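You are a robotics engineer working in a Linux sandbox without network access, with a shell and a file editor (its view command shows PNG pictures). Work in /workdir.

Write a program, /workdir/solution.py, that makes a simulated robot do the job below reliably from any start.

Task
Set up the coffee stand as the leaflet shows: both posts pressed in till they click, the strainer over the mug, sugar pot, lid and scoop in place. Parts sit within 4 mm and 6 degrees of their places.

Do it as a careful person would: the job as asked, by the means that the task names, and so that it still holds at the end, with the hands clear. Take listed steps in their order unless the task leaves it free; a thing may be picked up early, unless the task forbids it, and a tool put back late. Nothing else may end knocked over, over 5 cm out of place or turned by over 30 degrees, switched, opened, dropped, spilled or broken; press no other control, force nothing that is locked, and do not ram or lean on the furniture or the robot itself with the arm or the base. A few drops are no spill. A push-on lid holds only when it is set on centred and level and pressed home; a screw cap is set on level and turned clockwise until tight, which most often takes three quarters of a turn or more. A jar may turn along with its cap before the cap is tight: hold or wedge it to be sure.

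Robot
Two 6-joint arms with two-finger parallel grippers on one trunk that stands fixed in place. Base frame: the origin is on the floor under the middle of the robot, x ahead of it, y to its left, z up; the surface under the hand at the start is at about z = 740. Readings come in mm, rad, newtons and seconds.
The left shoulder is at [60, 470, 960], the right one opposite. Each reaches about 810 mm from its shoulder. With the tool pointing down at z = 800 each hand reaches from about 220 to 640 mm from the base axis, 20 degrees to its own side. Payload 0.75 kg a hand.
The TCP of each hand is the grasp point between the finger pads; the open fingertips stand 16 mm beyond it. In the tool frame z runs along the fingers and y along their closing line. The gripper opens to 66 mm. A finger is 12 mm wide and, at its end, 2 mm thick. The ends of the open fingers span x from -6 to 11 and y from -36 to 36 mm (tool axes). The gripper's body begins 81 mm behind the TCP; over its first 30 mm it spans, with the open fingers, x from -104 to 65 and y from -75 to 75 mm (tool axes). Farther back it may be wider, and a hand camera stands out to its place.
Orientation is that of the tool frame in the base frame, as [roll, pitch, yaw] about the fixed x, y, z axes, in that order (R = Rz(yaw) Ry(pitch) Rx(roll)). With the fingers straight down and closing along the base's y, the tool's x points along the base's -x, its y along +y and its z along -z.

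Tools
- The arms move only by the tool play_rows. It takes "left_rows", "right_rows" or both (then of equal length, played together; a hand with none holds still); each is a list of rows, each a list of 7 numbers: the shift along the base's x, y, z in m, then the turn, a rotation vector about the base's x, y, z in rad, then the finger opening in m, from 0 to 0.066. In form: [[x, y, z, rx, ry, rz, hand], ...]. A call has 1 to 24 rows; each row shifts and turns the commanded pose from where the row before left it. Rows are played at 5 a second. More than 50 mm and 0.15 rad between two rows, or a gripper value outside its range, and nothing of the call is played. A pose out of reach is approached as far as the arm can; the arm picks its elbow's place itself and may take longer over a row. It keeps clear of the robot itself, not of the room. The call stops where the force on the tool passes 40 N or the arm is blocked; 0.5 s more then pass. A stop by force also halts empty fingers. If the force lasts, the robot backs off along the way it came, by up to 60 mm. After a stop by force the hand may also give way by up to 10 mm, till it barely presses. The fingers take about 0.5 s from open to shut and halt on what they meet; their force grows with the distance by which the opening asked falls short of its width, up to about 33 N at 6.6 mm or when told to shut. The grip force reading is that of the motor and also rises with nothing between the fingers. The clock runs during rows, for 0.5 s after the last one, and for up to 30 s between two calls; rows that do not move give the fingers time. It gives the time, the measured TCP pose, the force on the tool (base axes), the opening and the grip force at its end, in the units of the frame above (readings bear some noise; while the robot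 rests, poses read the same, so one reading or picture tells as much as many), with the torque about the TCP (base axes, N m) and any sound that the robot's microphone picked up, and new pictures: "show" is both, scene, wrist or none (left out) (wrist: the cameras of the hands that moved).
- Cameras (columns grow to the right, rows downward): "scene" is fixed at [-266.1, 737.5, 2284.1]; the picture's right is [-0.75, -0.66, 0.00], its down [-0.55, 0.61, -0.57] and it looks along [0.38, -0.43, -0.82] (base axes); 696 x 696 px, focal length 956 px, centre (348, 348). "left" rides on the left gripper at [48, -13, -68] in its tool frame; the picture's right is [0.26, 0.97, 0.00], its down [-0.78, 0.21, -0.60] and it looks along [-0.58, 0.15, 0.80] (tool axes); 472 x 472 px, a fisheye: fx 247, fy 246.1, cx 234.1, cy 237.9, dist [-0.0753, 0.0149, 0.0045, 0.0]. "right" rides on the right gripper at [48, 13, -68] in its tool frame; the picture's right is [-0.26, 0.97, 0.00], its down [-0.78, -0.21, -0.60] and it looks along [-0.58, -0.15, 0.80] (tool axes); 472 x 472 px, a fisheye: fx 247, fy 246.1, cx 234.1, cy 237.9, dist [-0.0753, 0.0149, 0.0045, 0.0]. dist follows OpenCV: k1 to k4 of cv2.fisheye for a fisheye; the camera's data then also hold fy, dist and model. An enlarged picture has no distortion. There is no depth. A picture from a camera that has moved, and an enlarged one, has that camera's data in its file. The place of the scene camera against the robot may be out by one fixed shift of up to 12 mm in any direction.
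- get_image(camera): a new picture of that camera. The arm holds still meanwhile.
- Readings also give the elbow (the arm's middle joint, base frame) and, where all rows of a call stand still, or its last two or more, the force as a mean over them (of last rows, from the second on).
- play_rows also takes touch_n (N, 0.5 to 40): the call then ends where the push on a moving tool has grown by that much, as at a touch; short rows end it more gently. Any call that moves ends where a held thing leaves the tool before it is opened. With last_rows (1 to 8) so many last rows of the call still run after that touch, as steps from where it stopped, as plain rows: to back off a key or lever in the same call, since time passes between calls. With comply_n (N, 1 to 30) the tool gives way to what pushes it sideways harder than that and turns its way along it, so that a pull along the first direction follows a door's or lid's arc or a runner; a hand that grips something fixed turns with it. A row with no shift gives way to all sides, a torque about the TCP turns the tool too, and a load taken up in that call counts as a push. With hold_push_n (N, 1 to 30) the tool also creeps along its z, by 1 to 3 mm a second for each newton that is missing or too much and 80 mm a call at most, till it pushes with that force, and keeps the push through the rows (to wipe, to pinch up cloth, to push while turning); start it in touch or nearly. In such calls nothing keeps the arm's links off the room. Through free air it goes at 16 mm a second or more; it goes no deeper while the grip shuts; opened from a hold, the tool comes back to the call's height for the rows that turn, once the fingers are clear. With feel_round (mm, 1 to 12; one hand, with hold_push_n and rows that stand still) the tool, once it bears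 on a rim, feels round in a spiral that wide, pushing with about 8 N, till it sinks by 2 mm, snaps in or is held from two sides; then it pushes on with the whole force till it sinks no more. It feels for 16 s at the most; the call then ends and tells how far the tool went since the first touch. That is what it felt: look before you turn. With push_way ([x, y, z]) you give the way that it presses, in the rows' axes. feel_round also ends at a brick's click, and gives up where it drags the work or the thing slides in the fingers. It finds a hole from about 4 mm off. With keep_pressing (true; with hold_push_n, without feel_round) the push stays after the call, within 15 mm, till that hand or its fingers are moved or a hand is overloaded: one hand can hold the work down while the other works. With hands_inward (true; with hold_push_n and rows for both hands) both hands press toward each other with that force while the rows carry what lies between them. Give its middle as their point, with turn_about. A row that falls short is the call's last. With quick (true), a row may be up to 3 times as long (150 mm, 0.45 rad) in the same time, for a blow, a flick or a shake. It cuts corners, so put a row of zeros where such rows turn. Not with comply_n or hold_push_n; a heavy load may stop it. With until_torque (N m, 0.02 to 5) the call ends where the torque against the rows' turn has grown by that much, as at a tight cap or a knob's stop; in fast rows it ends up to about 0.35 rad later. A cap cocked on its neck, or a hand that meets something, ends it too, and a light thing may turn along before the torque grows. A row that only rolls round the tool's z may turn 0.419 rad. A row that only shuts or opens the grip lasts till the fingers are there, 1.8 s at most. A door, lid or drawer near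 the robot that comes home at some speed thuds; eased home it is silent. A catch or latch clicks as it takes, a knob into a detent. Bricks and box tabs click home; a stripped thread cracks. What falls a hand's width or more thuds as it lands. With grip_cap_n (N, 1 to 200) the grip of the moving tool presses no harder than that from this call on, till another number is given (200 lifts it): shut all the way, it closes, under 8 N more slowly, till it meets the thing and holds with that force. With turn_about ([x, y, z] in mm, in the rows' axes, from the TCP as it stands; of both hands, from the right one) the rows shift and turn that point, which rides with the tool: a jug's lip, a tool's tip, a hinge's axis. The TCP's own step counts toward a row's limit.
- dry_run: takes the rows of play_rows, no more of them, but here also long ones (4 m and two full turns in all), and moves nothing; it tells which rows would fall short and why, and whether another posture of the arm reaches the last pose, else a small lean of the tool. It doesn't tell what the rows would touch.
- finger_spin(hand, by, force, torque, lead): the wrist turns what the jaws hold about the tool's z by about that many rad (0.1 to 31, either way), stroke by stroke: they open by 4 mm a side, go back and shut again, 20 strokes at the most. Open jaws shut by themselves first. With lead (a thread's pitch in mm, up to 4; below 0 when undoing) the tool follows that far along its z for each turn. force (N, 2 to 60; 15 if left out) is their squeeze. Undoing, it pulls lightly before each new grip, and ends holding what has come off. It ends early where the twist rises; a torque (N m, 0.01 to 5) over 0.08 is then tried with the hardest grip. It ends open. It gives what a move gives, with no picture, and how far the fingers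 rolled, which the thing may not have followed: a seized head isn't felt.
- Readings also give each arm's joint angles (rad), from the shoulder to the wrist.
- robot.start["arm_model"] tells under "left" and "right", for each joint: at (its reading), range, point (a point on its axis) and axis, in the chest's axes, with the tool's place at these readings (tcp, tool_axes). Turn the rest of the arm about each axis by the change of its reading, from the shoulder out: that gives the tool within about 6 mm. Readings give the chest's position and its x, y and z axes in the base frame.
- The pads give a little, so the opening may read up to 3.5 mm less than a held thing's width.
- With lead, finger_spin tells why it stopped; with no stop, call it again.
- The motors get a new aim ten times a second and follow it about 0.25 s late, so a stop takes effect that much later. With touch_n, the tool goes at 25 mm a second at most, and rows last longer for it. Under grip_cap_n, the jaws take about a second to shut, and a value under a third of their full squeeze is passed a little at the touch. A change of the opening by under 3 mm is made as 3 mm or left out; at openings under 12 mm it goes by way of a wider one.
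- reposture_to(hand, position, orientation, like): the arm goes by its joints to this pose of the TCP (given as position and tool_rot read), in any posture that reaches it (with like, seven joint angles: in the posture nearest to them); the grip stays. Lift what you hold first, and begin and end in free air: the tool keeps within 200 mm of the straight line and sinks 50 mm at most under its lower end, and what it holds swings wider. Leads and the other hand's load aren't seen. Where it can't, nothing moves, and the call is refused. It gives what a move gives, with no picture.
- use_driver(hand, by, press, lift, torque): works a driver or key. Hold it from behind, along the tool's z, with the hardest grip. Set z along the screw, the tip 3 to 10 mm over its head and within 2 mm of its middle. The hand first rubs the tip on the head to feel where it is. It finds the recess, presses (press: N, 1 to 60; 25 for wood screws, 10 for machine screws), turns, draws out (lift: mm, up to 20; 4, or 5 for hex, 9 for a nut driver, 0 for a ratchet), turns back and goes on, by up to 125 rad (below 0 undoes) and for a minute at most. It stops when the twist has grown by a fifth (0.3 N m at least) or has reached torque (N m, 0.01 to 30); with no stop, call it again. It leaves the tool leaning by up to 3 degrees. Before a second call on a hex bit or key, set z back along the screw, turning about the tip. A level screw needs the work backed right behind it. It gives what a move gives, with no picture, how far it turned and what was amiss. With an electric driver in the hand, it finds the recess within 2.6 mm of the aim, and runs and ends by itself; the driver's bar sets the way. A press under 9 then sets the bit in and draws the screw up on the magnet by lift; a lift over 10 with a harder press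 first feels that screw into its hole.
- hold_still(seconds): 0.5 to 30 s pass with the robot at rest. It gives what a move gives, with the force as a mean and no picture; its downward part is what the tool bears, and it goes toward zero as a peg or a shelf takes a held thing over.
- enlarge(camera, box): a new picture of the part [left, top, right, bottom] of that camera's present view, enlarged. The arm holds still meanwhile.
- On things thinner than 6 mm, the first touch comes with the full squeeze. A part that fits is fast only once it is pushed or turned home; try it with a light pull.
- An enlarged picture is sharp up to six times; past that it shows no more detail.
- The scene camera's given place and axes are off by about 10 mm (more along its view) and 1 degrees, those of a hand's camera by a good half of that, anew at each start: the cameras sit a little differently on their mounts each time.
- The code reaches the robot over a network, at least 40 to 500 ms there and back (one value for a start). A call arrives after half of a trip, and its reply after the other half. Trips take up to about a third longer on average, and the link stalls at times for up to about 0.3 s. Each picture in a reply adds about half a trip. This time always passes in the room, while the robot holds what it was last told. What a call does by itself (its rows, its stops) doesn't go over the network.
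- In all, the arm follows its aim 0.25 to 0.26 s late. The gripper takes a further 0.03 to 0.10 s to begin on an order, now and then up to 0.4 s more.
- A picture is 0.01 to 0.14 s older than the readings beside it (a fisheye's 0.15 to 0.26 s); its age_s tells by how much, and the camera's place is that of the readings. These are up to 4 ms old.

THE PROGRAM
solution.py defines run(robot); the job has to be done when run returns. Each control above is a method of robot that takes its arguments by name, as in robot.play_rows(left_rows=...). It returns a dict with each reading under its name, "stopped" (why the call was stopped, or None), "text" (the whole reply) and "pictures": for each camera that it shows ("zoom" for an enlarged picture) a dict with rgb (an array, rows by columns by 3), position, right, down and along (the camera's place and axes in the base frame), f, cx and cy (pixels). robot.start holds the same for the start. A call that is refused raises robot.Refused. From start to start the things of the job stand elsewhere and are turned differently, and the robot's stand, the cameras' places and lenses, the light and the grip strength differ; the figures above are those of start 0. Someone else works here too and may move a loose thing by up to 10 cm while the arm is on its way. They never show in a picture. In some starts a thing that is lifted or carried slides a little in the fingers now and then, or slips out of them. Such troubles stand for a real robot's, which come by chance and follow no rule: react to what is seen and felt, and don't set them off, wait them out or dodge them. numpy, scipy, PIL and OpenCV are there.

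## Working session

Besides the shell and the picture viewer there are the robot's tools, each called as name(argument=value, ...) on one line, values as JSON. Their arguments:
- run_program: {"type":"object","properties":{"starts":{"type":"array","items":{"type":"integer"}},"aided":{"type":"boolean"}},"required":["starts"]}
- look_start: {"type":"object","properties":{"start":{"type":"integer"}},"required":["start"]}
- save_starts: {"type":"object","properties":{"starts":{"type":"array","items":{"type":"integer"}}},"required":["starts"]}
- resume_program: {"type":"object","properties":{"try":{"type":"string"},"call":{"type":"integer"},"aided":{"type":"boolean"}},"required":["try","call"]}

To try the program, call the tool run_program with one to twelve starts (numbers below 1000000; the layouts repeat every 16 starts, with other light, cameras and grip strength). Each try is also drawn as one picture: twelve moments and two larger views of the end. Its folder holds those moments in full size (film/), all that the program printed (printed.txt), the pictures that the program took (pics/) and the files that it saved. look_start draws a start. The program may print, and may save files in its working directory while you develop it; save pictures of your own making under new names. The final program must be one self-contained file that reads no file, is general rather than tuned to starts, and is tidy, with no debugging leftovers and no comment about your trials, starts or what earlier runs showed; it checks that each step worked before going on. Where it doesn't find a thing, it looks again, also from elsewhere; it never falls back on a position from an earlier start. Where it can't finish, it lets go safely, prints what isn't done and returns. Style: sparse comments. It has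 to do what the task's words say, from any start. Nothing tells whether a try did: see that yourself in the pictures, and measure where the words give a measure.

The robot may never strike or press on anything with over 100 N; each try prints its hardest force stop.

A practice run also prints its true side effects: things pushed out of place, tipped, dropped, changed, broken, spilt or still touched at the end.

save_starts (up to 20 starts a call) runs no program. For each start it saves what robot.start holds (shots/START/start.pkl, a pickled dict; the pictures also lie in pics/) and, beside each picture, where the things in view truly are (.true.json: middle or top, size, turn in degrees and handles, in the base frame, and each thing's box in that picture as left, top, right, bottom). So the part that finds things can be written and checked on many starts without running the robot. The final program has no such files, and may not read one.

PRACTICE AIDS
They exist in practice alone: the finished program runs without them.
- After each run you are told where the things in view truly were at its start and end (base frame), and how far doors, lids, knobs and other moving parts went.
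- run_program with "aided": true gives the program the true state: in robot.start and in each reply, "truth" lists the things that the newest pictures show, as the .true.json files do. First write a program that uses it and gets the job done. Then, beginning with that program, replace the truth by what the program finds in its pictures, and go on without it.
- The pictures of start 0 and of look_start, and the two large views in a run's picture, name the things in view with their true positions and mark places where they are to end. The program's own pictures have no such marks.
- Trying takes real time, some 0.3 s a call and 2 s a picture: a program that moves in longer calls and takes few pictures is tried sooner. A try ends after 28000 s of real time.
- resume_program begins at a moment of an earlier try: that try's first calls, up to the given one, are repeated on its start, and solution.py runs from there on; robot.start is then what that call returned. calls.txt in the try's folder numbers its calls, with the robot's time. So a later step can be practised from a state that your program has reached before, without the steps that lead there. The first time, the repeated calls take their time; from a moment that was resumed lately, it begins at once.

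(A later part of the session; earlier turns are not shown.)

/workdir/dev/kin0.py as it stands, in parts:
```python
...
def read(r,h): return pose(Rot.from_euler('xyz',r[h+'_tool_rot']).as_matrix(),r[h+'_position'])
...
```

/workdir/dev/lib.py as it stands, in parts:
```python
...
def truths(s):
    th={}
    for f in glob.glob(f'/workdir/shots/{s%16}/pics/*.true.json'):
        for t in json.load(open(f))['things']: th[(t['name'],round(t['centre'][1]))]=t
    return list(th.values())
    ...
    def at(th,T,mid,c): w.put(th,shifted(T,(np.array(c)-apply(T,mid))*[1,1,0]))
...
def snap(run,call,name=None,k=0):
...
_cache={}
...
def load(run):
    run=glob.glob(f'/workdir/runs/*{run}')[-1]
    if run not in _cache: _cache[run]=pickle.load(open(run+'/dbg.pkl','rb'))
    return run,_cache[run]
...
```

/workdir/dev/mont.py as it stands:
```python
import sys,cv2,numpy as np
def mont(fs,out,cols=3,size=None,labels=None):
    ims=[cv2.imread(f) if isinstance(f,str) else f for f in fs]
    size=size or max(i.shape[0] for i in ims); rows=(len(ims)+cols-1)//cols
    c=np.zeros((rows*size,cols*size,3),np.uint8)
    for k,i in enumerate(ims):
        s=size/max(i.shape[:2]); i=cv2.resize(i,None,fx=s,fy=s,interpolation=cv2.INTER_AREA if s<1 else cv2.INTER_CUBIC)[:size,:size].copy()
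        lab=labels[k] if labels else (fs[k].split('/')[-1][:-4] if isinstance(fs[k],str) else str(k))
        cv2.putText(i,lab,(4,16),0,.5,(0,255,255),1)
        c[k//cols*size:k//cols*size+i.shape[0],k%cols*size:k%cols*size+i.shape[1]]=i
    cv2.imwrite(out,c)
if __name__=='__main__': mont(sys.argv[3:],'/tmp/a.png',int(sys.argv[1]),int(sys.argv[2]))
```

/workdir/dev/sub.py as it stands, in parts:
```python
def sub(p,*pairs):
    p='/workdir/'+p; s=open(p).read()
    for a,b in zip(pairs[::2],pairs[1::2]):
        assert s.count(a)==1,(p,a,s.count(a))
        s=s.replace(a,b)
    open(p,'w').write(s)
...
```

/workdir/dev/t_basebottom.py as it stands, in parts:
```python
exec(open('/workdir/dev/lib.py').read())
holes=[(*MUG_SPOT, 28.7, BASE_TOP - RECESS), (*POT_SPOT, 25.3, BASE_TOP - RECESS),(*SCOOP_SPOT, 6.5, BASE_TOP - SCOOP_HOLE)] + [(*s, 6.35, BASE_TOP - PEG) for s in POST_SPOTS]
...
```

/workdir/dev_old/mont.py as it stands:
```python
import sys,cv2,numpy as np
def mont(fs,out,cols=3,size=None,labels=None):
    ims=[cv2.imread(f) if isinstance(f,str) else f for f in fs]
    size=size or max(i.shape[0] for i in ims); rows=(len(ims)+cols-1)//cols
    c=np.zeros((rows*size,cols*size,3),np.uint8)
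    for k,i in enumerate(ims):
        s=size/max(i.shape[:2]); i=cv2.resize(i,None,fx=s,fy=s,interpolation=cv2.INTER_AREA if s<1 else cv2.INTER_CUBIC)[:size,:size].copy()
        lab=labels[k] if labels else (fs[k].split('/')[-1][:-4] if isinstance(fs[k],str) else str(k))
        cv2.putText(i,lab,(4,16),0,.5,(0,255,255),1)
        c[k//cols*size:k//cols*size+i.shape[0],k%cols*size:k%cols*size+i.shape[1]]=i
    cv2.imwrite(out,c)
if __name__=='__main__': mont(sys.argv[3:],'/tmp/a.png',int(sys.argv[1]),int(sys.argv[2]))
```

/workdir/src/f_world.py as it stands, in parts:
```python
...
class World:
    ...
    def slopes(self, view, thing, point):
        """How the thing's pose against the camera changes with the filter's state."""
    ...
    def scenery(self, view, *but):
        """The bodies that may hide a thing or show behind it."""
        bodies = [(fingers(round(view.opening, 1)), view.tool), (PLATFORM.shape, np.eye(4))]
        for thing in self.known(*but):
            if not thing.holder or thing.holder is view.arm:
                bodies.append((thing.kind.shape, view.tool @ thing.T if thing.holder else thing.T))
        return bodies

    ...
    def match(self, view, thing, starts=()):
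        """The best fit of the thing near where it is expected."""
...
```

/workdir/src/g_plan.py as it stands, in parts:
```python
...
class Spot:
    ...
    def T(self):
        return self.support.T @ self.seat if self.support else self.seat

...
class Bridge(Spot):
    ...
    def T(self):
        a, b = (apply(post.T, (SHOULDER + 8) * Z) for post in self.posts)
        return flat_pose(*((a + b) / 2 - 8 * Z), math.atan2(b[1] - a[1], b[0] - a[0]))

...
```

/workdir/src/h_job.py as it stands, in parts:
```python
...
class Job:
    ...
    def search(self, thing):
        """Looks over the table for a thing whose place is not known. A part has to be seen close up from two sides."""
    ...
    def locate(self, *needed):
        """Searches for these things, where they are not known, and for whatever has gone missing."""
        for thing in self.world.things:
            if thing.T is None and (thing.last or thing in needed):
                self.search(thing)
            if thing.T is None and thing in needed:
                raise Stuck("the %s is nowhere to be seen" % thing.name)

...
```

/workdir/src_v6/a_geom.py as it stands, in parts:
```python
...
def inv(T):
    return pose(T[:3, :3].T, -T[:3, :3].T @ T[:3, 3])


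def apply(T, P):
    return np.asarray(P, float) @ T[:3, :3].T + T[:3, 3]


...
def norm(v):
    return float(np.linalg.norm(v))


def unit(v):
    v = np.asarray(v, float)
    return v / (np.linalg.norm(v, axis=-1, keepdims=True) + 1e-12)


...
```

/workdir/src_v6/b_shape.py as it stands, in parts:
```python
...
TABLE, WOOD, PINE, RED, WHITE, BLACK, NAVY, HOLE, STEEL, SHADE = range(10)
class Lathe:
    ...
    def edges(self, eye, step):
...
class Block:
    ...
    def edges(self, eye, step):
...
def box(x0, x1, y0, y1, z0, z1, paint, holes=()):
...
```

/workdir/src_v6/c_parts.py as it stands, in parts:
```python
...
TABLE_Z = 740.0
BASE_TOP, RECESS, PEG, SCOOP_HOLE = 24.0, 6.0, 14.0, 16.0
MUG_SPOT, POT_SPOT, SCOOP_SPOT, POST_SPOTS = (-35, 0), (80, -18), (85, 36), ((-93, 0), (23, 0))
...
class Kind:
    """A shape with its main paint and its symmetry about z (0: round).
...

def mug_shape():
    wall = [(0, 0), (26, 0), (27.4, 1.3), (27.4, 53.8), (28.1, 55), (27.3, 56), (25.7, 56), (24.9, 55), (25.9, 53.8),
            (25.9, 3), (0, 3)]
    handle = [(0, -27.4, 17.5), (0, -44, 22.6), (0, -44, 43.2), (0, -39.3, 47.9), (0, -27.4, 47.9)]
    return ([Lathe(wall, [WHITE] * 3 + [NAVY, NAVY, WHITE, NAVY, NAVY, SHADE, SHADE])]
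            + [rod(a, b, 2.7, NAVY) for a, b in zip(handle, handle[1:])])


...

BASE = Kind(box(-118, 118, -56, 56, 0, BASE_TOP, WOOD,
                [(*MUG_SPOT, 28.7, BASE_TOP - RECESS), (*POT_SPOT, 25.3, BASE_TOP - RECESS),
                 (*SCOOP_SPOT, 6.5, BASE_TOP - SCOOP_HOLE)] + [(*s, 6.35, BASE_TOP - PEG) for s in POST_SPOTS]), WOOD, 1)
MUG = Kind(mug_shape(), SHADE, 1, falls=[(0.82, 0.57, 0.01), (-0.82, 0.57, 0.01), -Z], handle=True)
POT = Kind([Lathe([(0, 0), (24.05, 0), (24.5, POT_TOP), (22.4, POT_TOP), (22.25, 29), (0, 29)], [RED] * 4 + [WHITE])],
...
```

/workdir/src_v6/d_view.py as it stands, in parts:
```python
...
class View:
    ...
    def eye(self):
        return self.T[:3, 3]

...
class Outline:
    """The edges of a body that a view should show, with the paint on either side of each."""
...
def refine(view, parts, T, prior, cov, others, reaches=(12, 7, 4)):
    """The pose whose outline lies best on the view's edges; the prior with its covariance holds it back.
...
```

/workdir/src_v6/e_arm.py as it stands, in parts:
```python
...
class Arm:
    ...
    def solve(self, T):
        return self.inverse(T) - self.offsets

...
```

View /tmp/a.png

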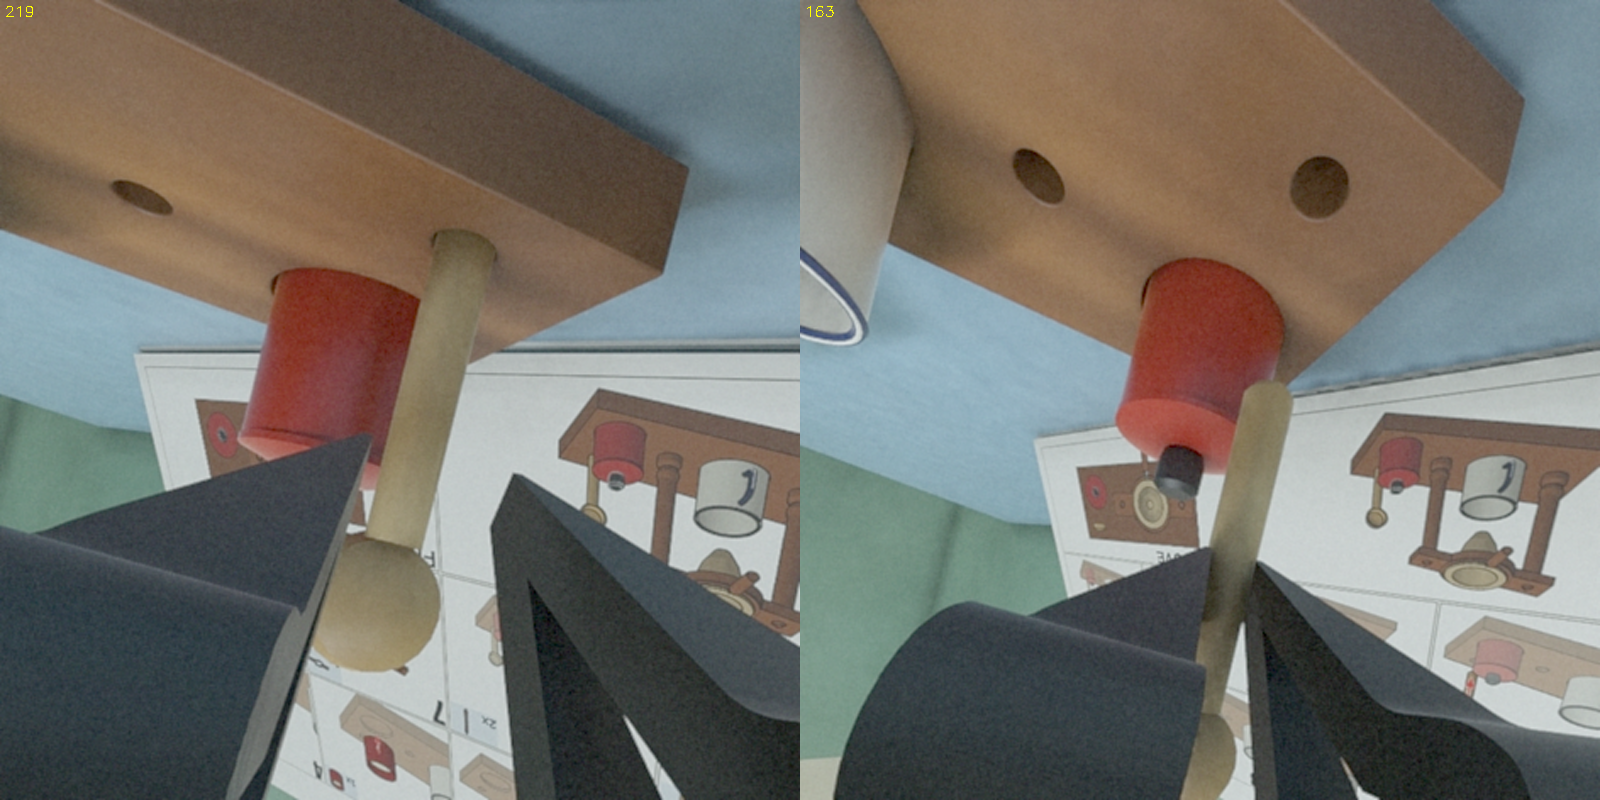

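```bash
cd /workdir && cp -r src src_v7 && cat src/b_shape.py && cat dev/sub.py && cat src/a_geom.py | head -40
```

```text
# ---------------------------------------------------------------- shapes

TABLE, WOOD, PINE, RED, WHITE, BLACK, NAVY, HOLE, STEEL, SHADE = range(10)


class Lathe:
    """A body of revolution about z; the profile runs with the material on its left."""

    def __init__(self, profile, paint, at=None, solid=True, plain=()):
        self.prof = np.array(profile, float)
        self.at = np.eye(4) if at is None else at
        self.solid, self.plain = solid, plain
        self.paint = np.broadcast_to(paint, len(profile) - 1)
        self.a, self.d = self.prof[:-1], np.diff(self.prof, axis=0)
        self.len2 = (self.d ** 2).sum(1)
        n = unit(self.d[:, ::-1] * [1, -1])
        n[np.abs(n[:, 0]) < 1e-4, 0] = 1e-4
        self.n, self.c = n, (n * self.a).sum(1)
        lo, hi = self.prof[:, 1].min(), self.prof[:, 1].max()
        self.mid = np.array([0, 0, (lo + hi) / 2])
        self.radius = math.hypot(self.prof[:, 0].max(), (hi - lo) / 2)

    def hit(self, o, D):
        nr, nz = self.n.T
        e = self.c - nz * o[2]
        A = np.outer(D[:, 0] ** 2 + D[:, 1] ** 2, nr ** 2) - np.outer(D[:, 2] ** 2, nz ** 2) + 1e-15
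        B = np.outer(D[:, :2] @ o[:2], nr ** 2) + np.outer(D[:, 2], e * nz)
        disc = B * B - A * (nr ** 2 * (o[:2] @ o[:2]) - e * e)
        root = np.sqrt(np.maximum(disc, 0))
        t = np.stack([(-B - root) / A, (-B + root) / A])
        z = o[2] + t * D[:, 2:]
        r = np.hypot(o[0] + t * D[:, :1], o[1] + t * D[:, 1:2])
        u = ((r - self.a[:, 0]) * self.d[:, 0] + (z - self.a[:, 1]) * self.d[:, 1]) / self.len2
        ok = (disc >= 0) & (t > 1) & (u >= 0) & (u <= 1) & (np.abs(nr * r + nz * z - self.c) < 0.05)
        t = np.where(ok, t, np.inf).min(0)
        k = t.argmin(1)
        t = t[np.arange(len(D)), k]
        out = unit(o[:2] + np.minimum(t, 1e4)[:, None] * D[:, :2])
        return t, self.paint[k], np.c_[out * nr[k, None], nz[k]]

    def edges(self, eye, step):
        P, W = [], []
        for i, (r, z) in enumerate(self.prof):
            inner = 0 < i < len(self.n)
            if r < 0.5 or i in self.plain or (inner and self.n[i - 1] @ self.n[i] > 0.97
                                              and self.paint[i - 1] == self.paint[i]):
                continue
            a = np.linspace(0, 2 * PI, max(12, int(2 * PI * r / step)), endpoint=False)
            P.append(np.c_[r * np.cos(a), r * np.sin(a), z + 0 * a])
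            W.append(np.c_[-np.sin(a), np.cos(a), 0 * a])
        far, way = math.hypot(eye[0], eye[1]) + 1e-9, math.atan2(eye[1], eye[0])
        for a, d, n, c in zip(self.a, self.d, self.n, self.c):
            cos = (c - n[1] * eye[2]) / (n[0] * far)
            if n[0] > 0.05 and abs(cos) < 1:
                count = max(1, int(norm(d) / step + 0.5))
                line = a + np.outer((np.arange(count) + 0.5) / count, d)
                for phi in (way - math.acos(cos), way + math.acos(cos)):
                    spread = np.array([[math.cos(phi), math.sin(phi), 0], [0, 0, 1]])
                    P.append(line @ spread)
                    W.append(np.tile(unit(d) @ spread, (count, 1)))
        return P, W

    def surface(self, step):
        rings = [a + d * u for a, d in zip(self.a, self.d) for u in np.arange(0, 1, 1 / math.ceil(norm(d) / step))]
        turns = [np.linspace(0, 2 * PI, int(2 * PI * r / step) + 3, endpoint=False) for r, _ in rings]
        return np.vstack([np.c_[r * np.cos(a), r * np.sin(a), z + 0 * a] for (r, z), a in zip(rings, turns)])

    def distance(self, P):
        q = np.c_[np.hypot(P[:, 0], P[:, 1]), P[:, 2]][:, None] - self.a
        u = np.clip((q * self.d).sum(2) / self.len2, 0, 1)
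        gap = np.sqrt(((q - u[..., None] * self.d) ** 2).sum(2).min(1))
        v = q[..., 1] / np.where(self.d[:, 1] == 0, 1e-12, self.d[:, 1])
        inside = ((v >= 0) & (v < 1) & (v * self.d[:, 0] > q[..., 0])).sum(1) % 2
        return np.where(inside, -gap, gap)


class Block:
    """A convex body, with round holes (x, y, r, floor z) sunk along its z."""

    def __init__(self, corners, paint, at=None, holes=(), solid=True):
        self.corners = np.array(corners, float)
        self.at = np.eye(4) if at is None else at
        self.paint, self.holes, self.solid = paint, holes, solid
        hull = ConvexHull(self.corners)
        eq = hull.equations
        self.planes = eq[np.unique(eq.round(5), axis=0, return_index=True)[1]]
        self.lines = sorted({tuple(sorted(np.delete(s, k))) for i, s in enumerate(hull.simplices) for k in range(3)
                             if eq[i, :3] @ eq[hull.neighbors[i, k], :3] < 0.9999})
        self.mid = (self.corners.min(0) + self.corners.max(0)) / 2
        self.radius = np.linalg.norm(self.corners - self.mid, axis=1).max()

    def hit(self, o, D):
        slope = D @ self.planes[:, :3].T + 1e-12
        t = -(self.planes[:, :3] @ o + self.planes[:, 3]) / slope
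        enter = np.where(slope < 0, t, -np.inf)
        k, near = enter.argmax(1), enter.max(1)
        ok = (near < np.where(slope > 0, t, np.inf).min(1)) & (near > 1)
        for x, y, r, _ in self.holes:
            ok &= np.hypot(o[0] + near * D[:, 0] - x, o[1] + near * D[:, 1] - y) > r
        return np.where(ok, near, np.inf), np.full(len(D), self.paint), self.planes[k, :3]

    def edges(self, eye, step):
        P, W = [], []
        for i, j in self.lines:
            a, d = self.corners[i], self.corners[j] - self.corners[i]
            count = max(1, int(norm(d) / step + 0.5))
            P.append(a + np.outer((np.arange(count) + 0.5) / count, d))
            W.append(np.tile(unit(d), (count, 1)))
        return P, W

    def surface(self, step):
        grid = np.arange(-self.radius, self.radius, step * 1.2)
        grid = np.stack(np.meshgrid(grid, grid, 0), -1).reshape(-1, 3)
        P = [self.corners] + self.edges(None, step)[0]
        for n, c in zip(self.planes[:, :3], self.planes[:, 3]):
            face = self.mid - n * (n @ self.mid + c) + grid @ turn_between(Z, n).T
            P.append(face[self.distance(face) < 1e-3])
        return np.vstack(P)

    def distance(self, P):
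        d = (P @ self.planes[:, :3].T + self.planes[:, 3]).max(1)
        for x, y, r, floor in self.holes:
            d = np.maximum(d, np.minimum(r - np.hypot(P[:, 0] - x, P[:, 1] - y), P[:, 2] - floor))
        return d


def box(x0, x1, y0, y1, z0, z1, paint, holes=()):
    parts = [Block(list(itertools.product((x0, x1), (y0, y1), (z0, z1))), paint, holes=holes)]
    for x, y, r, floor in holes:
        wall = [(r, z1), (r, max(floor, z0))] + [(0, floor)] * (floor > z0)
        deep = z1 - max(floor, z0) > r
        parts.append(Lathe(wall, HOLE if deep else paint, pose(p=(x, y, 0)), solid=False,
                           plain=(1,) * (deep and floor > z0)))
    return parts


def rod(a, b, r, paint, plain=(1, 2)):
    d = np.subtract(b, a)
    return Lathe([(0, 0), (r, 0), (r, norm(d)), (0, norm(d))], paint, pose(turn_between(Z, unit(d)), a), plain=plain)


def cast(bodies, eye, D):
    """First hits of rays on (parts, pose) bodies: distance, paint, normal and the body's number."""
    t = np.full(len(D), np.inf)
    paint, normal, owner = np.zeros(len(D), int), np.zeros((len(D), 3)), np.full(len(D), -1)
    for number, (parts, T) in enumerate(bodies):
        for part in parts:
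            F = T @ part.at
            mid = apply(F, part.mid) - eye
            near = np.flatnonzero(mid @ mid - np.maximum(D @ mid, 0) ** 2 < part.radius ** 2 + 1)
            if len(near):
                s, p, n = part.hit((eye - F[:3, 3]) @ F[:3, :3], D[near] @ F[:3, :3])
                first = s < t[near]
                k = near[first]
                t[k], paint[k], normal[k], owner[k] = s[first], p[first], n[first] @ F[:3, :3].T, number
    return t, paint, normal, owner


def edge_points(parts, eye, step):
    P, W = [], []
    for part in parts:
        p, w = part.edges(apply(inv(part.at), eye), step)
        if p:
            P.append(apply(part.at, np.vstack(p)))
            W.append(np.vstack(w) @ part.at[:3, :3].T)
    return np.vstack(P), np.vstack(W)


def distance(parts, T, P, within=1e9):
    d = np.full(len(P), float(within))
    for part in parts:
        if part.solid:
            L = apply(inv(T @ part.at), P)
            near = ((L - part.mid) ** 2).sum(1) < (part.radius + within) ** 2
            if near.any():
                d[near] = np.minimum(d[near], part.distance(L[near]))
    return d


def sub(p,*pairs):
    p='/workdir/'+p; s=open(p).read()
    for a,b in zip(pairs[::2],pairs[1::2]):
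        assert s.count(a)==1,(p,a,s.count(a))
        s=s.replace(a,b)
    open(p,'w').write(s)
def cut(p,a,b,new):
    p='/workdir/'+p; s=open(p).read(); assert s.count(a)==1,(a,s.count(a)); i=s.index(a); j=s.index(b,i+1) if b else len(s)
    open(p,'w').write(s[:i]+new+s[j:])
"""Sets up the coffee stand: plans each move on a model of the table, guides it by the hand cameras."""
import contextlib
import functools
import itertools
import math

import cv2
import numpy as np
from scipy import fft
from scipy.linalg import block_diag
from scipy.spatial import ConvexHull, cKDTree
from scipy.spatial.transform import Rotation

PI = math.pi
DEG = PI / 180
X, Y, Z = np.eye(3)
DOWN = np.diag([-1.0, 1.0, -1.0])


# ---------------------------------------------------------------- poses

def rotv(v):
    return cv2.Rodrigues(np.asarray(v, float))[0]


def logr(R):
    return Rotation.from_matrix(R).as_rotvec()


def rot_z(a):
    c, s = math.cos(a), math.sin(a)
    return np.array([[c, -s, 0], [s, c, 0], [0, 0, 1.0]])


def rot_y(a):
    c, s = math.cos(a), math.sin(a)
    return np.array([[c, 0, s], [0, 1.0, 0], [-s, 0, c]])


def pose(R=None, p=(0, 0, 0)):
```

```bash
cd /workdir && export OMP_NUM_THREADS=1 OPENBLAS_NUM_THREADS=1; python3 - <<'E'
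exec(open('dev/sub.py').read())
sub('src/c_parts.py','''BASE = Kind(box(-118, 118, -56, 56, 0, BASE_TOP, WOOD,
                [(*MUG_SPOT, 28.7, BASE_TOP - RECESS), (*POT_SPOT, 25.3, BASE_TOP - RECESS),
                 (*SCOOP_SPOT, 6.5, BASE_TOP - SCOOP_HOLE)] + [(*s, 6.35, BASE_TOP - PEG) for s in POST_SPOTS]), WOOD, 1)
''','''BASE = Kind(base_shape(), WOOD, 1)
''','''def mug_shape():''','''def base_shape():
    holes = [(*MUG_SPOT, 28.7, BASE_TOP - RECESS), (*POT_SPOT, 25.3, BASE_TOP - RECESS),
             (*SCOOP_SPOT, 6.5, BASE_TOP - SCOOP_HOLE)] + [(*spot, 6.35, BASE_TOP - PEG) for spot in POST_SPOTS]
    return box(-118, 118, -56, 56, FEET, BASE_TOP, WOOD, holes) + box(-5, 5, 35, 40, 0, FEET, BLACK)


def mug_shape():''','BASE_TOP, RECESS, PEG, SCOOP_HOLE = 24.0, 6.0, 14.0, 16.0','FEET, BASE_TOP, RECESS, PEG, SCOOP_HOLE = 3.0, 24.0, 6.0, 14.0, 16.0')
E
cat > dev/t_resid.py <<'E'
exec(open('/workdir/dev/lib.py').read())
import collections
def labels(parts,eye,step):
    out=[]
    for n,part in enumerate(parts):
        p,w=part.edges(apply(inv(part.at),eye),step)
        for a,b in zip(p,w):
            R=part.at[:3,:3]
            if isinstance(part,Lathe):
                r=np.hypot(a[:,0],a[:,1]); rad=unit(a*[1,1,0])@R.T
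                if np.ptp(a[:,2])<1e-6 and len(a)>=12: out+=[((n,'ring',round(r[0],1),round(a[0,2],1)),u,R[:,2]) for u in rad]
                else: out+=[((n,'side',round(r.mean()*2)/2,round(a[:,2].mean())),u,0*u) for u in rad]
            else:
                d=b[0]; ax=[e for e in np.eye(3) if abs(e@d)<.5]
                out+=[((n,'line',*np.round(a.mean(0)).tolist()),R@ax[0],R@ax[1])]*len(a)
    return out
names=sys.argv[1].split(','); obs=collections.defaultdict(list)
runs=[r.split('/')[-1] for r in sorted(glob.glob('/workdir/runs/018_start*')) if os.path.isdir(r)]+sys.argv[2:]
for run in runs:
    S=load(run)[1]
    for name in names:
        sel=[s for s in S['snaps'] if s[1].startswith(name) and s[0]>8 and s[-1]]
        for s in sel[::max(1,len(sel)//14)]:
            w,v,t=snap(run,s[0],s[1]); v.locate()
            far=norm(apply(t.fitT,t.kind.mid)-v.eye)
            if far/v.f>0.75: continue
            oth=w.scenery(v,t); f=refine(v,t.kind.shape,t.fitT,t.fitT,np.diag(np.square([2,2,2,.03,.03,.03])),oth,(7,4,3))
            if f.cover<45 or f.quality<.7: continue
            o=Outline(v,t.kind.shape,f.T,oth); o.search(7); m,tr=o.match(f.T,5); J=o.slopes(f.T)[:,:3]@f.T[:3,:3]
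            lab=labels(t.kind.shape,apply(inv(f.T),v.eye),o.step)
            for i,mm,tt,j,ww in zip(o.id,m,tr,J,o.weight):
                k,a,b=lab[i]; obs[(name,)+k].append((j@a,j@b,mm,tt/ww,hash((run,s[0]))%100000))
    _cache.clear()
for k in sorted(obs,key=str):
    A=np.array(obs[k])
    if len(A)<60: continue
    x=np.zeros(2)
    for _ in range(15):
        wt=A[:,3]/(1+((A[:,2]-A[:,:2]@x)/1.5)**2); H=A[:,:2].T@(A[:,:2]*wt[:,None])+np.eye(2)*15; x=np.linalg.solve(H,A[:,:2].T@(A[:,2]*wt))
    good=((np.abs(A[:,2])<2)&(A[:,3]>.2)).mean()
    print(k,len(A),len(set(A[:,4])),'d',x.round(2),'found %.2f'%good,'<<<' if norm(x)>.45 or good<.6 else '')
E
python3 dev/t_resid.py base,mug,pot,lid,block > /tmp/o0 2>&1 & python3 dev/t_resid.py scoop,post,yoke,strainer > /tmp/o1 2>&1; wait; cat /tmp/o0 /tmp/o1 | sed 's/np.float64//g; s/[()]//g'
```

```text
'base', 0, 'line', -0.0, -56.0, 24.0 1687 53 d [ 0.02 -0.12] found 0.99 
'base', 0, 'line', -0.0, -56.0, 3.0 457 13 d [ 0.09 -0.52] found 0.99 <<<
'base', 0, 'line', -0.0, 56.0, 24.0 1526 53 d [ 0.01 -0.14] found 0.98 
'base', 0, 'line', -0.0, 56.0, 3.0 78 4 d [-0.21  0.1 ] found 0.99 
'base', 0, 'line', -118.0, -0.0, 24.0 587 19 d [ 0.   -0.31] found 0.91 
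'base', 0, 'line', -118.0, -0.0, 3.0 180 4 d [ 0.05 -0.05] found 1.00 
'base', 0, 'line', 118.0, -0.0, 24.0 819 39 d [-0.03 -0.06] found 0.99 
'base', 1, 'ring', 28.7, 18.0 63 24 d [ 0.12 -0.07] found 0.78 
'base', 1, 'ring', 28.7, 24.0 657 36 d [0.01 0.01] found 0.83 
'base', 2, 'ring', 25.3, 18.0 177 28 d [ 0.08 -0.08] found 0.86 
'base', 2, 'ring', 25.3, 24.0 963 39 d [-0.03 -0.01] found 0.97 
'base', 3, 'ring', 6.5, 24.0 261 28 d [0.14 0.08] found 0.85 
'base', 4, 'ring', 6.4, 24.0 152 14 d [0.18 0.04] found 0.85 
'base', 5, 'ring', 6.4, 24.0 353 28 d [ 0.18 -0.04] found 0.96 
'block', 0, 'line', 0.0, -30.0, 22.0 77 2 d [ 0.04 -0.1 ] found 1.00 
'block', 0, 'line', 0.0, 30.0, 0.0 105 2 d [-0.07  0.04] found 1.00 
'block', 0, 'line', 0.0, 30.0, 22.0 114 2 d [-0.04 -0.14] found 0.96 
'lid', 0, 'ring', 25.0, 5.9 3870 83 d [ 0.01 -0.01] found 0.90 
'lid', 0, 'ring', 25.0, 7.8 8161 84 d [0.01 0.03] found 0.97 
'lid', 0, 'ring', 6.0, 26.0 2417 84 d [0.01 0.01] found 0.93 
'lid', 0, 'ring', 8.0, 14.0 1256 83 d [-0.18 -0.37] found 0.60 
'lid', 0, 'ring', 8.0, 23.9 2672 84 d [0.01 0.03] found 0.96 
'lid', 0, 'side', 25.0, 7 196 72 d [0. 0.] found 1.00 
'lid', 0, 'side', 7.0, 25 156 38 d [-0.  0.] found 0.99 
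'lid', 0, 'side', 8.0, 19 666 80 d [-0.01  0.  ] found 0.91 
'mug', 0, 'ring', 24.9, 55.0 8566 89 d [-0.03 -0.02] found 0.80 
'mug', 0, 'ring', 25.7, 56.0 9413 89 d [0.2  0.14] found 0.86 
'mug', 0, 'ring', 25.9, 3.0 4180 60 d [-0.3   0.41] found 0.91 <<<
'mug', 0, 'ring', 25.9, 53.8 4088 82 d [ 0.09 -0.16] found 0.94 
'mug', 0, 'ring', 26.0, 0.0 293 33 d [-0.04  0.05] found 1.00 
'mug', 0, 'ring', 27.3, 56.0 9997 89 d [-0.09  0.15] found 0.94 
'mug', 0, 'ring', 27.4, 1.3 1826 54 d [0.08 0.18] found 0.78 
'mug', 0, 'ring', 27.4, 53.8 3982 82 d [ 0.02 -0.06] found 0.86 
'mug', 0, 'ring', 28.1, 55.0 8718 89 d [ 0.11 -0.06] found 0.83 
'mug', 0, 'side', 27.5, 28 340 38 d [0.1 0. ] found 0.88 
'mug', 0, 'side', 27.5, 56 102 51 d [-0.03  0.  ] found 0.98 
'mug', 0, 'side', 28.0, 54 73 40 d [0.16 0.  ] found 0.96 
'mug', 1, 'side', 2.5, 9 904 74 d [0.03 0.  ] found 0.93 
'mug', 2, 'side', 2.5, 10 1334 80 d [0.1 0. ] found 0.85 
'mug', 3, 'side', 2.5, 3 682 82 d [0.08 0.  ] found 0.89 
'mug', 4, 'side', 2.5, 6 1112 81 d [0.08 0.  ] found 0.85 
'pot', 0, 'ring', 22.2, 29.0 3490 98 d [-0.22  0.29] found 0.63 
'pot', 0, 'ring', 22.4, 46.0 8800 112 d [-0.01 -0.01] found 0.94 
'pot', 0, 'ring', 24.0, 0.0 2844 96 d [0.21 0.41] found 0.96 <<<
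'pot', 0, 'ring', 24.5, 46.0 9607 112 d [-0.01 -0.  ] found 0.98 
'pot', 0, 'side', 24.5, 23 1239 111 d [0.04 0.  ] found 0.91 
'post', 0, 'ring', 10.2, 32.7 1439 62 d [0.09 0.17] found 0.91 
'post', 0, 'ring', 11.0, 14.0 995 60 d [-0.06 -0.34] found 0.93 
'post', 0, 'ring', 11.0, 21.8 1421 62 d [-0.11  0.06] found 0.95 
'post', 0, 'ring', 3.3, 158.0 447 37 d [-0.15  0.04] found 0.81 
'post', 0, 'ring', 4.9, 144.0 321 36 d [-0.01  0.13] found 0.92 
'post', 0, 'ring', 4.9, 155.0 439 40 d [-0.01 -0.01] found 0.55 <<<
'post', 0, 'ring', 6.0, 0.0 73 12 d [-0.18  0.06] found 0.63 
'post', 0, 'ring', 7.9, 25.9 171 31 d [ 0.04 -0.1 ] found 0.94 
'post', 0, 'ring', 8.8, 144.0 883 39 d [-0.04  0.12] found 0.90 
'post', 0, 'side', 11.0, 18 284 62 d [-0.09  0.  ] found 0.97 
'post', 0, 'side', 4.0, 156 122 39 d [-0.08  0.  ] found 0.98 
'post', 0, 'side', 5.0, 149 113 12 d [0.02 0.  ] found 0.96 
'post', 0, 'side', 5.0, 150 325 27 d [0.01 0.  ] found 0.94 
'post', 0, 'side', 8.5, 92 3309 62 d [0.03 0.  ] found 0.95 
'post', 0, 'side', 9.0, 29 168 37 d [0.1 0. ] found 0.88 
'scoop', 0, 'ring', 4.1, 0.0 280 55 d [0.   0.07] found 0.99 
'scoop', 0, 'ring', 6.0, 2.0 790 77 d [-0.13 -0.08] found 0.82 
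'scoop', 0, 'ring', 6.0, 76.0 835 109 d [ 0.02 -0.02] found 0.88 
'scoop', 0, 'side', 5.0, 1 144 53 d [-0.05  0.  ] found 1.00 
'scoop', 0, 'side', 6.0, 39 5690 106 d [-0.06  0.  ] found 0.96 
'scoop', 1, 'ring', 11.0, 0.0 1110 41 d [-0.05 -0.03] found 0.88 
'scoop', 1, 'ring', 12.9, 6.0 1514 36 d [-0.    0.02] found 0.96 
'scoop', 1, 'ring', 13.4, -1.0 2727 87 d [ 0.   -0.02] found 0.94 
'scoop', 1, 'ring', 15.0, 6.0 3132 90 d [-0.03  0.04] found 0.96 
'scoop', 1, 'side', 10.5, -3 341 31 d [-0.04  0.  ] found 0.97 
'scoop', 1, 'side', 14.0, 2 546 89 d [0.01 0.  ] found 0.98 
'strainer', 0, 'ring', 23.7, 2.6 5323 81 d [0.23 0.04] found 0.94 
'strainer', 0, 'ring', 24.0, 0.0 217 44 d [0.13 0.58] found 0.96 <<<
'strainer', 0, 'ring', 33.5, 2.6 6336 81 d [-0.26  0.04] found 0.88 
'strainer', 0, 'ring', 34.0, 0.0 2538 78 d [-0.07  0.19] found 0.94 
'strainer', 0, 'ring', 34.0, 1.6 3582 78 d [-0.01 -0.47] found 0.69 <<<
'strainer', 0, 'side', 12.0, -42 211 12 d [0.25 0.  ] found 0.22 <<<
'strainer', 0, 'side', 34.0, 1 93 57 d [-0.03  0.  ] found 0.95 
'strainer', 0, 'side', 34.0, 2 86 57 d [-0.3  0. ] found 0.93 
'strainer', 1, 'ring', 6.0, 0.0 947 79 d [-0.13 -0.17] found 0.89 
'strainer', 1, 'ring', 6.0, 36.6 1457 78 d [-0.06 -0.02] found 0.77 
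'strainer', 1, 'side', 6.0, 18 2719 80 d [-0.03  0.  ] found 0.93 
'yoke', 0, 'ring', 27.7, 0.0 2645 78 d [0.03 0.37] found 0.94 
'yoke', 0, 'ring', 27.7, 12.0 4739 81 d [-0.17 -0.87] found 0.60 <<<
'yoke', 0, 'ring', 39.0, 0.0 1202 88 d [-0.11  0.32] found 0.86 
'yoke', 0, 'ring', 39.0, 12.0 5058 104 d [-0.02 -0.28] found 0.93 
'yoke', 0, 'side', 39.0, 6 135 61 d [-0.08  0.  ] found 0.96 
'yoke', 1, 'line', 54.0, -16.0, 0.0 296 25 d [0.22 0.81] found 0.65 <<<
'yoke', 1, 'line', 54.0, -16.0, 12.0 1195 79 d [ 0.06 -0.26] found 0.94 
'yoke', 1, 'line', 54.0, 16.0, 0.0 270 29 d [-0.31  0.43] found 0.89 <<<
'yoke', 1, 'line', 54.0, 16.0, 12.0 1180 73 d [-0.07 -0.36] found 0.91 
'yoke', 1, 'line', 76.0, -16.0, 6.0 210 51 d [-0.13  0.11] found 0.89 
'yoke', 1, 'line', 76.0, 0.0, 0.0 283 17 d [-0.02  0.5 ] found 0.85 <<<
'yoke', 1, 'line', 76.0, 0.0, 12.0 951 74 d [-0.08 -0.17] found 0.94 
'yoke', 1, 'line', 76.0, 16.0, 6.0 192 41 d [-0.6   0.08] found 0.88 <<<
'yoke', 2, 'ring', 5.9, 0.0 235 46 d [-0.05  0.79] found 0.51 <<<
'yoke', 2, 'ring', 5.9, 12.0 1094 77 d [ 0.03 -0.12] found 0.92 
'yoke', 3, 'line', -54.0, -16.0, 0.0 415 32 d [0.28 0.68] found 0.72 <<<
'yoke', 3, 'line', -54.0, -16.0, 12.0 1021 67 d [ 0.14 -0.32] found 0.98 
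'yoke', 3, 'line', -54.0, 16.0, 0.0 253 22 d [-0.29  0.41] found 0.86 <<<
'yoke', 3, 'line', -54.0, 16.0, 12.0 1089 75 d [-0.12 -0.31] found 0.94 
'yoke', 3, 'line', -55.0, -16.0, 12.0 308 13 d [ 0.11 -0.24] found 0.99 
'yoke', 3, 'line', -55.0, 16.0, 12.0 298 14 d [-0.1  -0.39] found 0.93 
'yoke', 3, 'line', -76.0, -16.0, 6.0 135 38 d [0.4  0.26] found 0.94 <<<
'yoke', 3, 'line', -76.0, 0.0, 12.0 1034 82 d [ 0.04 -0.34] found 0.94 
'yoke', 3, 'line', -76.0, 16.0, 6.0 109 49 d [ 0.21 -0.32] found 0.86 
'yoke', 4, 'ring', 5.9, 0.0 202 38 d [-0.02  0.86] found 0.65 <<<
'yoke', 4, 'ring', 5.9, 12.0 1136 81 d [-0.09 -0.1 ] found 0.91 
```

```bash
cd /workdir && export OMP_NUM_THREADS=1 OPENBLAS_NUM_THREADS=1; python3 - <<'E'
exec(open('/workdir/dev/lib.py').read())
S=load('018_start54')[1]
for t in S['truth']: print(t)
for s in (0,1,2): print([t for t in truths(s) if t['name'] in('ring yoke',)])
ims=[]
for run,call in (('018_start54',317),('018_start54',400),('018_start58',None)):
    S=load(run)[1]
    if call is None: call=[s[0] for s in S['snaps'] if s[1]=='yoke' and s[0]>100][1]
    w,v,t=snap(run,call,'yoke'); ims.append((255*(v.raw[:,:,::-1]/255.)**0.6).astype(np.uint8))
mont(ims,'/tmp/a.png',3,650,['a','b','c'])
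E
```

```text
{'name': 'stand base', 'centre': [541.0, 34.0, 752.0], 'size': [236.0, 112.0, 24.0], 'yaw': 29.0, 'tilt': 0, 'foot_top_z': [740.0, 764.0]}
{'name': 'coffee scoop', 'centre': [598.0, 107.0, 800.0], 'size': [30.0, 12.0, 104.0], 'yaw': 29.0, 'tilt': 0, 'foot_top_z': [748.0, 852.0]}
{'name': 'enamel mug', 'centre': [515.0, 7.0, 786.0], 'size': [55.0, 75.0, 56.0], 'yaw': 29.0, 'tilt': 0, 'foot_top_z': [758.0, 814.0]}
{'name': 'sugar pot', 'centre': [621.0, 58.0, 781.0], 'size': [49.0, 49.0, 46.0], 'yaw': 100.0, 'tilt': 0, 'foot_top_z': [758.0, 804.0]}
{'name': 'sugar pot lid', 'centre': [621.0, 58.0, 811.0], 'size': [50.0, 50.0, 26.0], 'yaw': -55.0, 'tilt': 0, 'foot_top_z': [798.0, 824.0]}
{'name': 'ring yoke', 'centre': [511.0, 17.0, 900.0], 'size': [152.0, 78.0, 12.0], 'yaw': -150.0, 'tilt': 0, 'foot_top_z': [894.0, 906.0]}
{'name': 'flannel strainer', 'centre': [524.0, -4.0, 883.0], 'size': [68.0, 116.0, 73.0], 'yaw': 29.0, 'tilt': 0, 'foot_top_z': [846.0, 919.0]}
{'name': 'turned post', 'centre': [561.0, 45.0, 829.0], 'size': [22.0, 22.0, 158.0], 'yaw': -51.0, 'tilt': 0, 'foot_top_z': [750.0, 908.0]}
{'name': 'turned post', 'centre': [460.0, -11.0, 829.0], 'size': [22.0, 22.0, 158.0], 'yaw': -91.0, 'tilt': 0, 'foot_top_z': [750.0, 908.0]}
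{'name': 'yoke rest', 'centre': [441.0, 327.0, 746.0], 'size': [102.0, 60.0, 12.0], 'yaw': -72.0, 'tilt': 0, 'foot_top_z': [740.0, 752.0]}
[{'name': 'ring yoke', 'centre': [376.0, 293.0, 754.0], 'size': [152.0, 78.0, 12.0], 'yaw': -108.0, 'tilt': 12, 'foot_top_z': [736.0, 772.0], 'box': [285, 172, 355, 224]}]
[{'name': 'ring yoke', 'centre': [315.0, 281.0, 746.0], 'size': [152.0, 78.0, 12.0], 'yaw': 144.0, 'tilt': 0, 'foot_top_z': [740.0, 752.0], 'box': [228, 32, 336, 122]}]
[{'name': 'ring yoke', 'centre': [403.0, 276.0, 754.0], 'size': [152.0, 78.0, 12.0], 'yaw': 163.0, 'tilt': 6, 'foot_top_z': [740.0, 768.0], 'box': [-8, 88, 43, 180]}]
```

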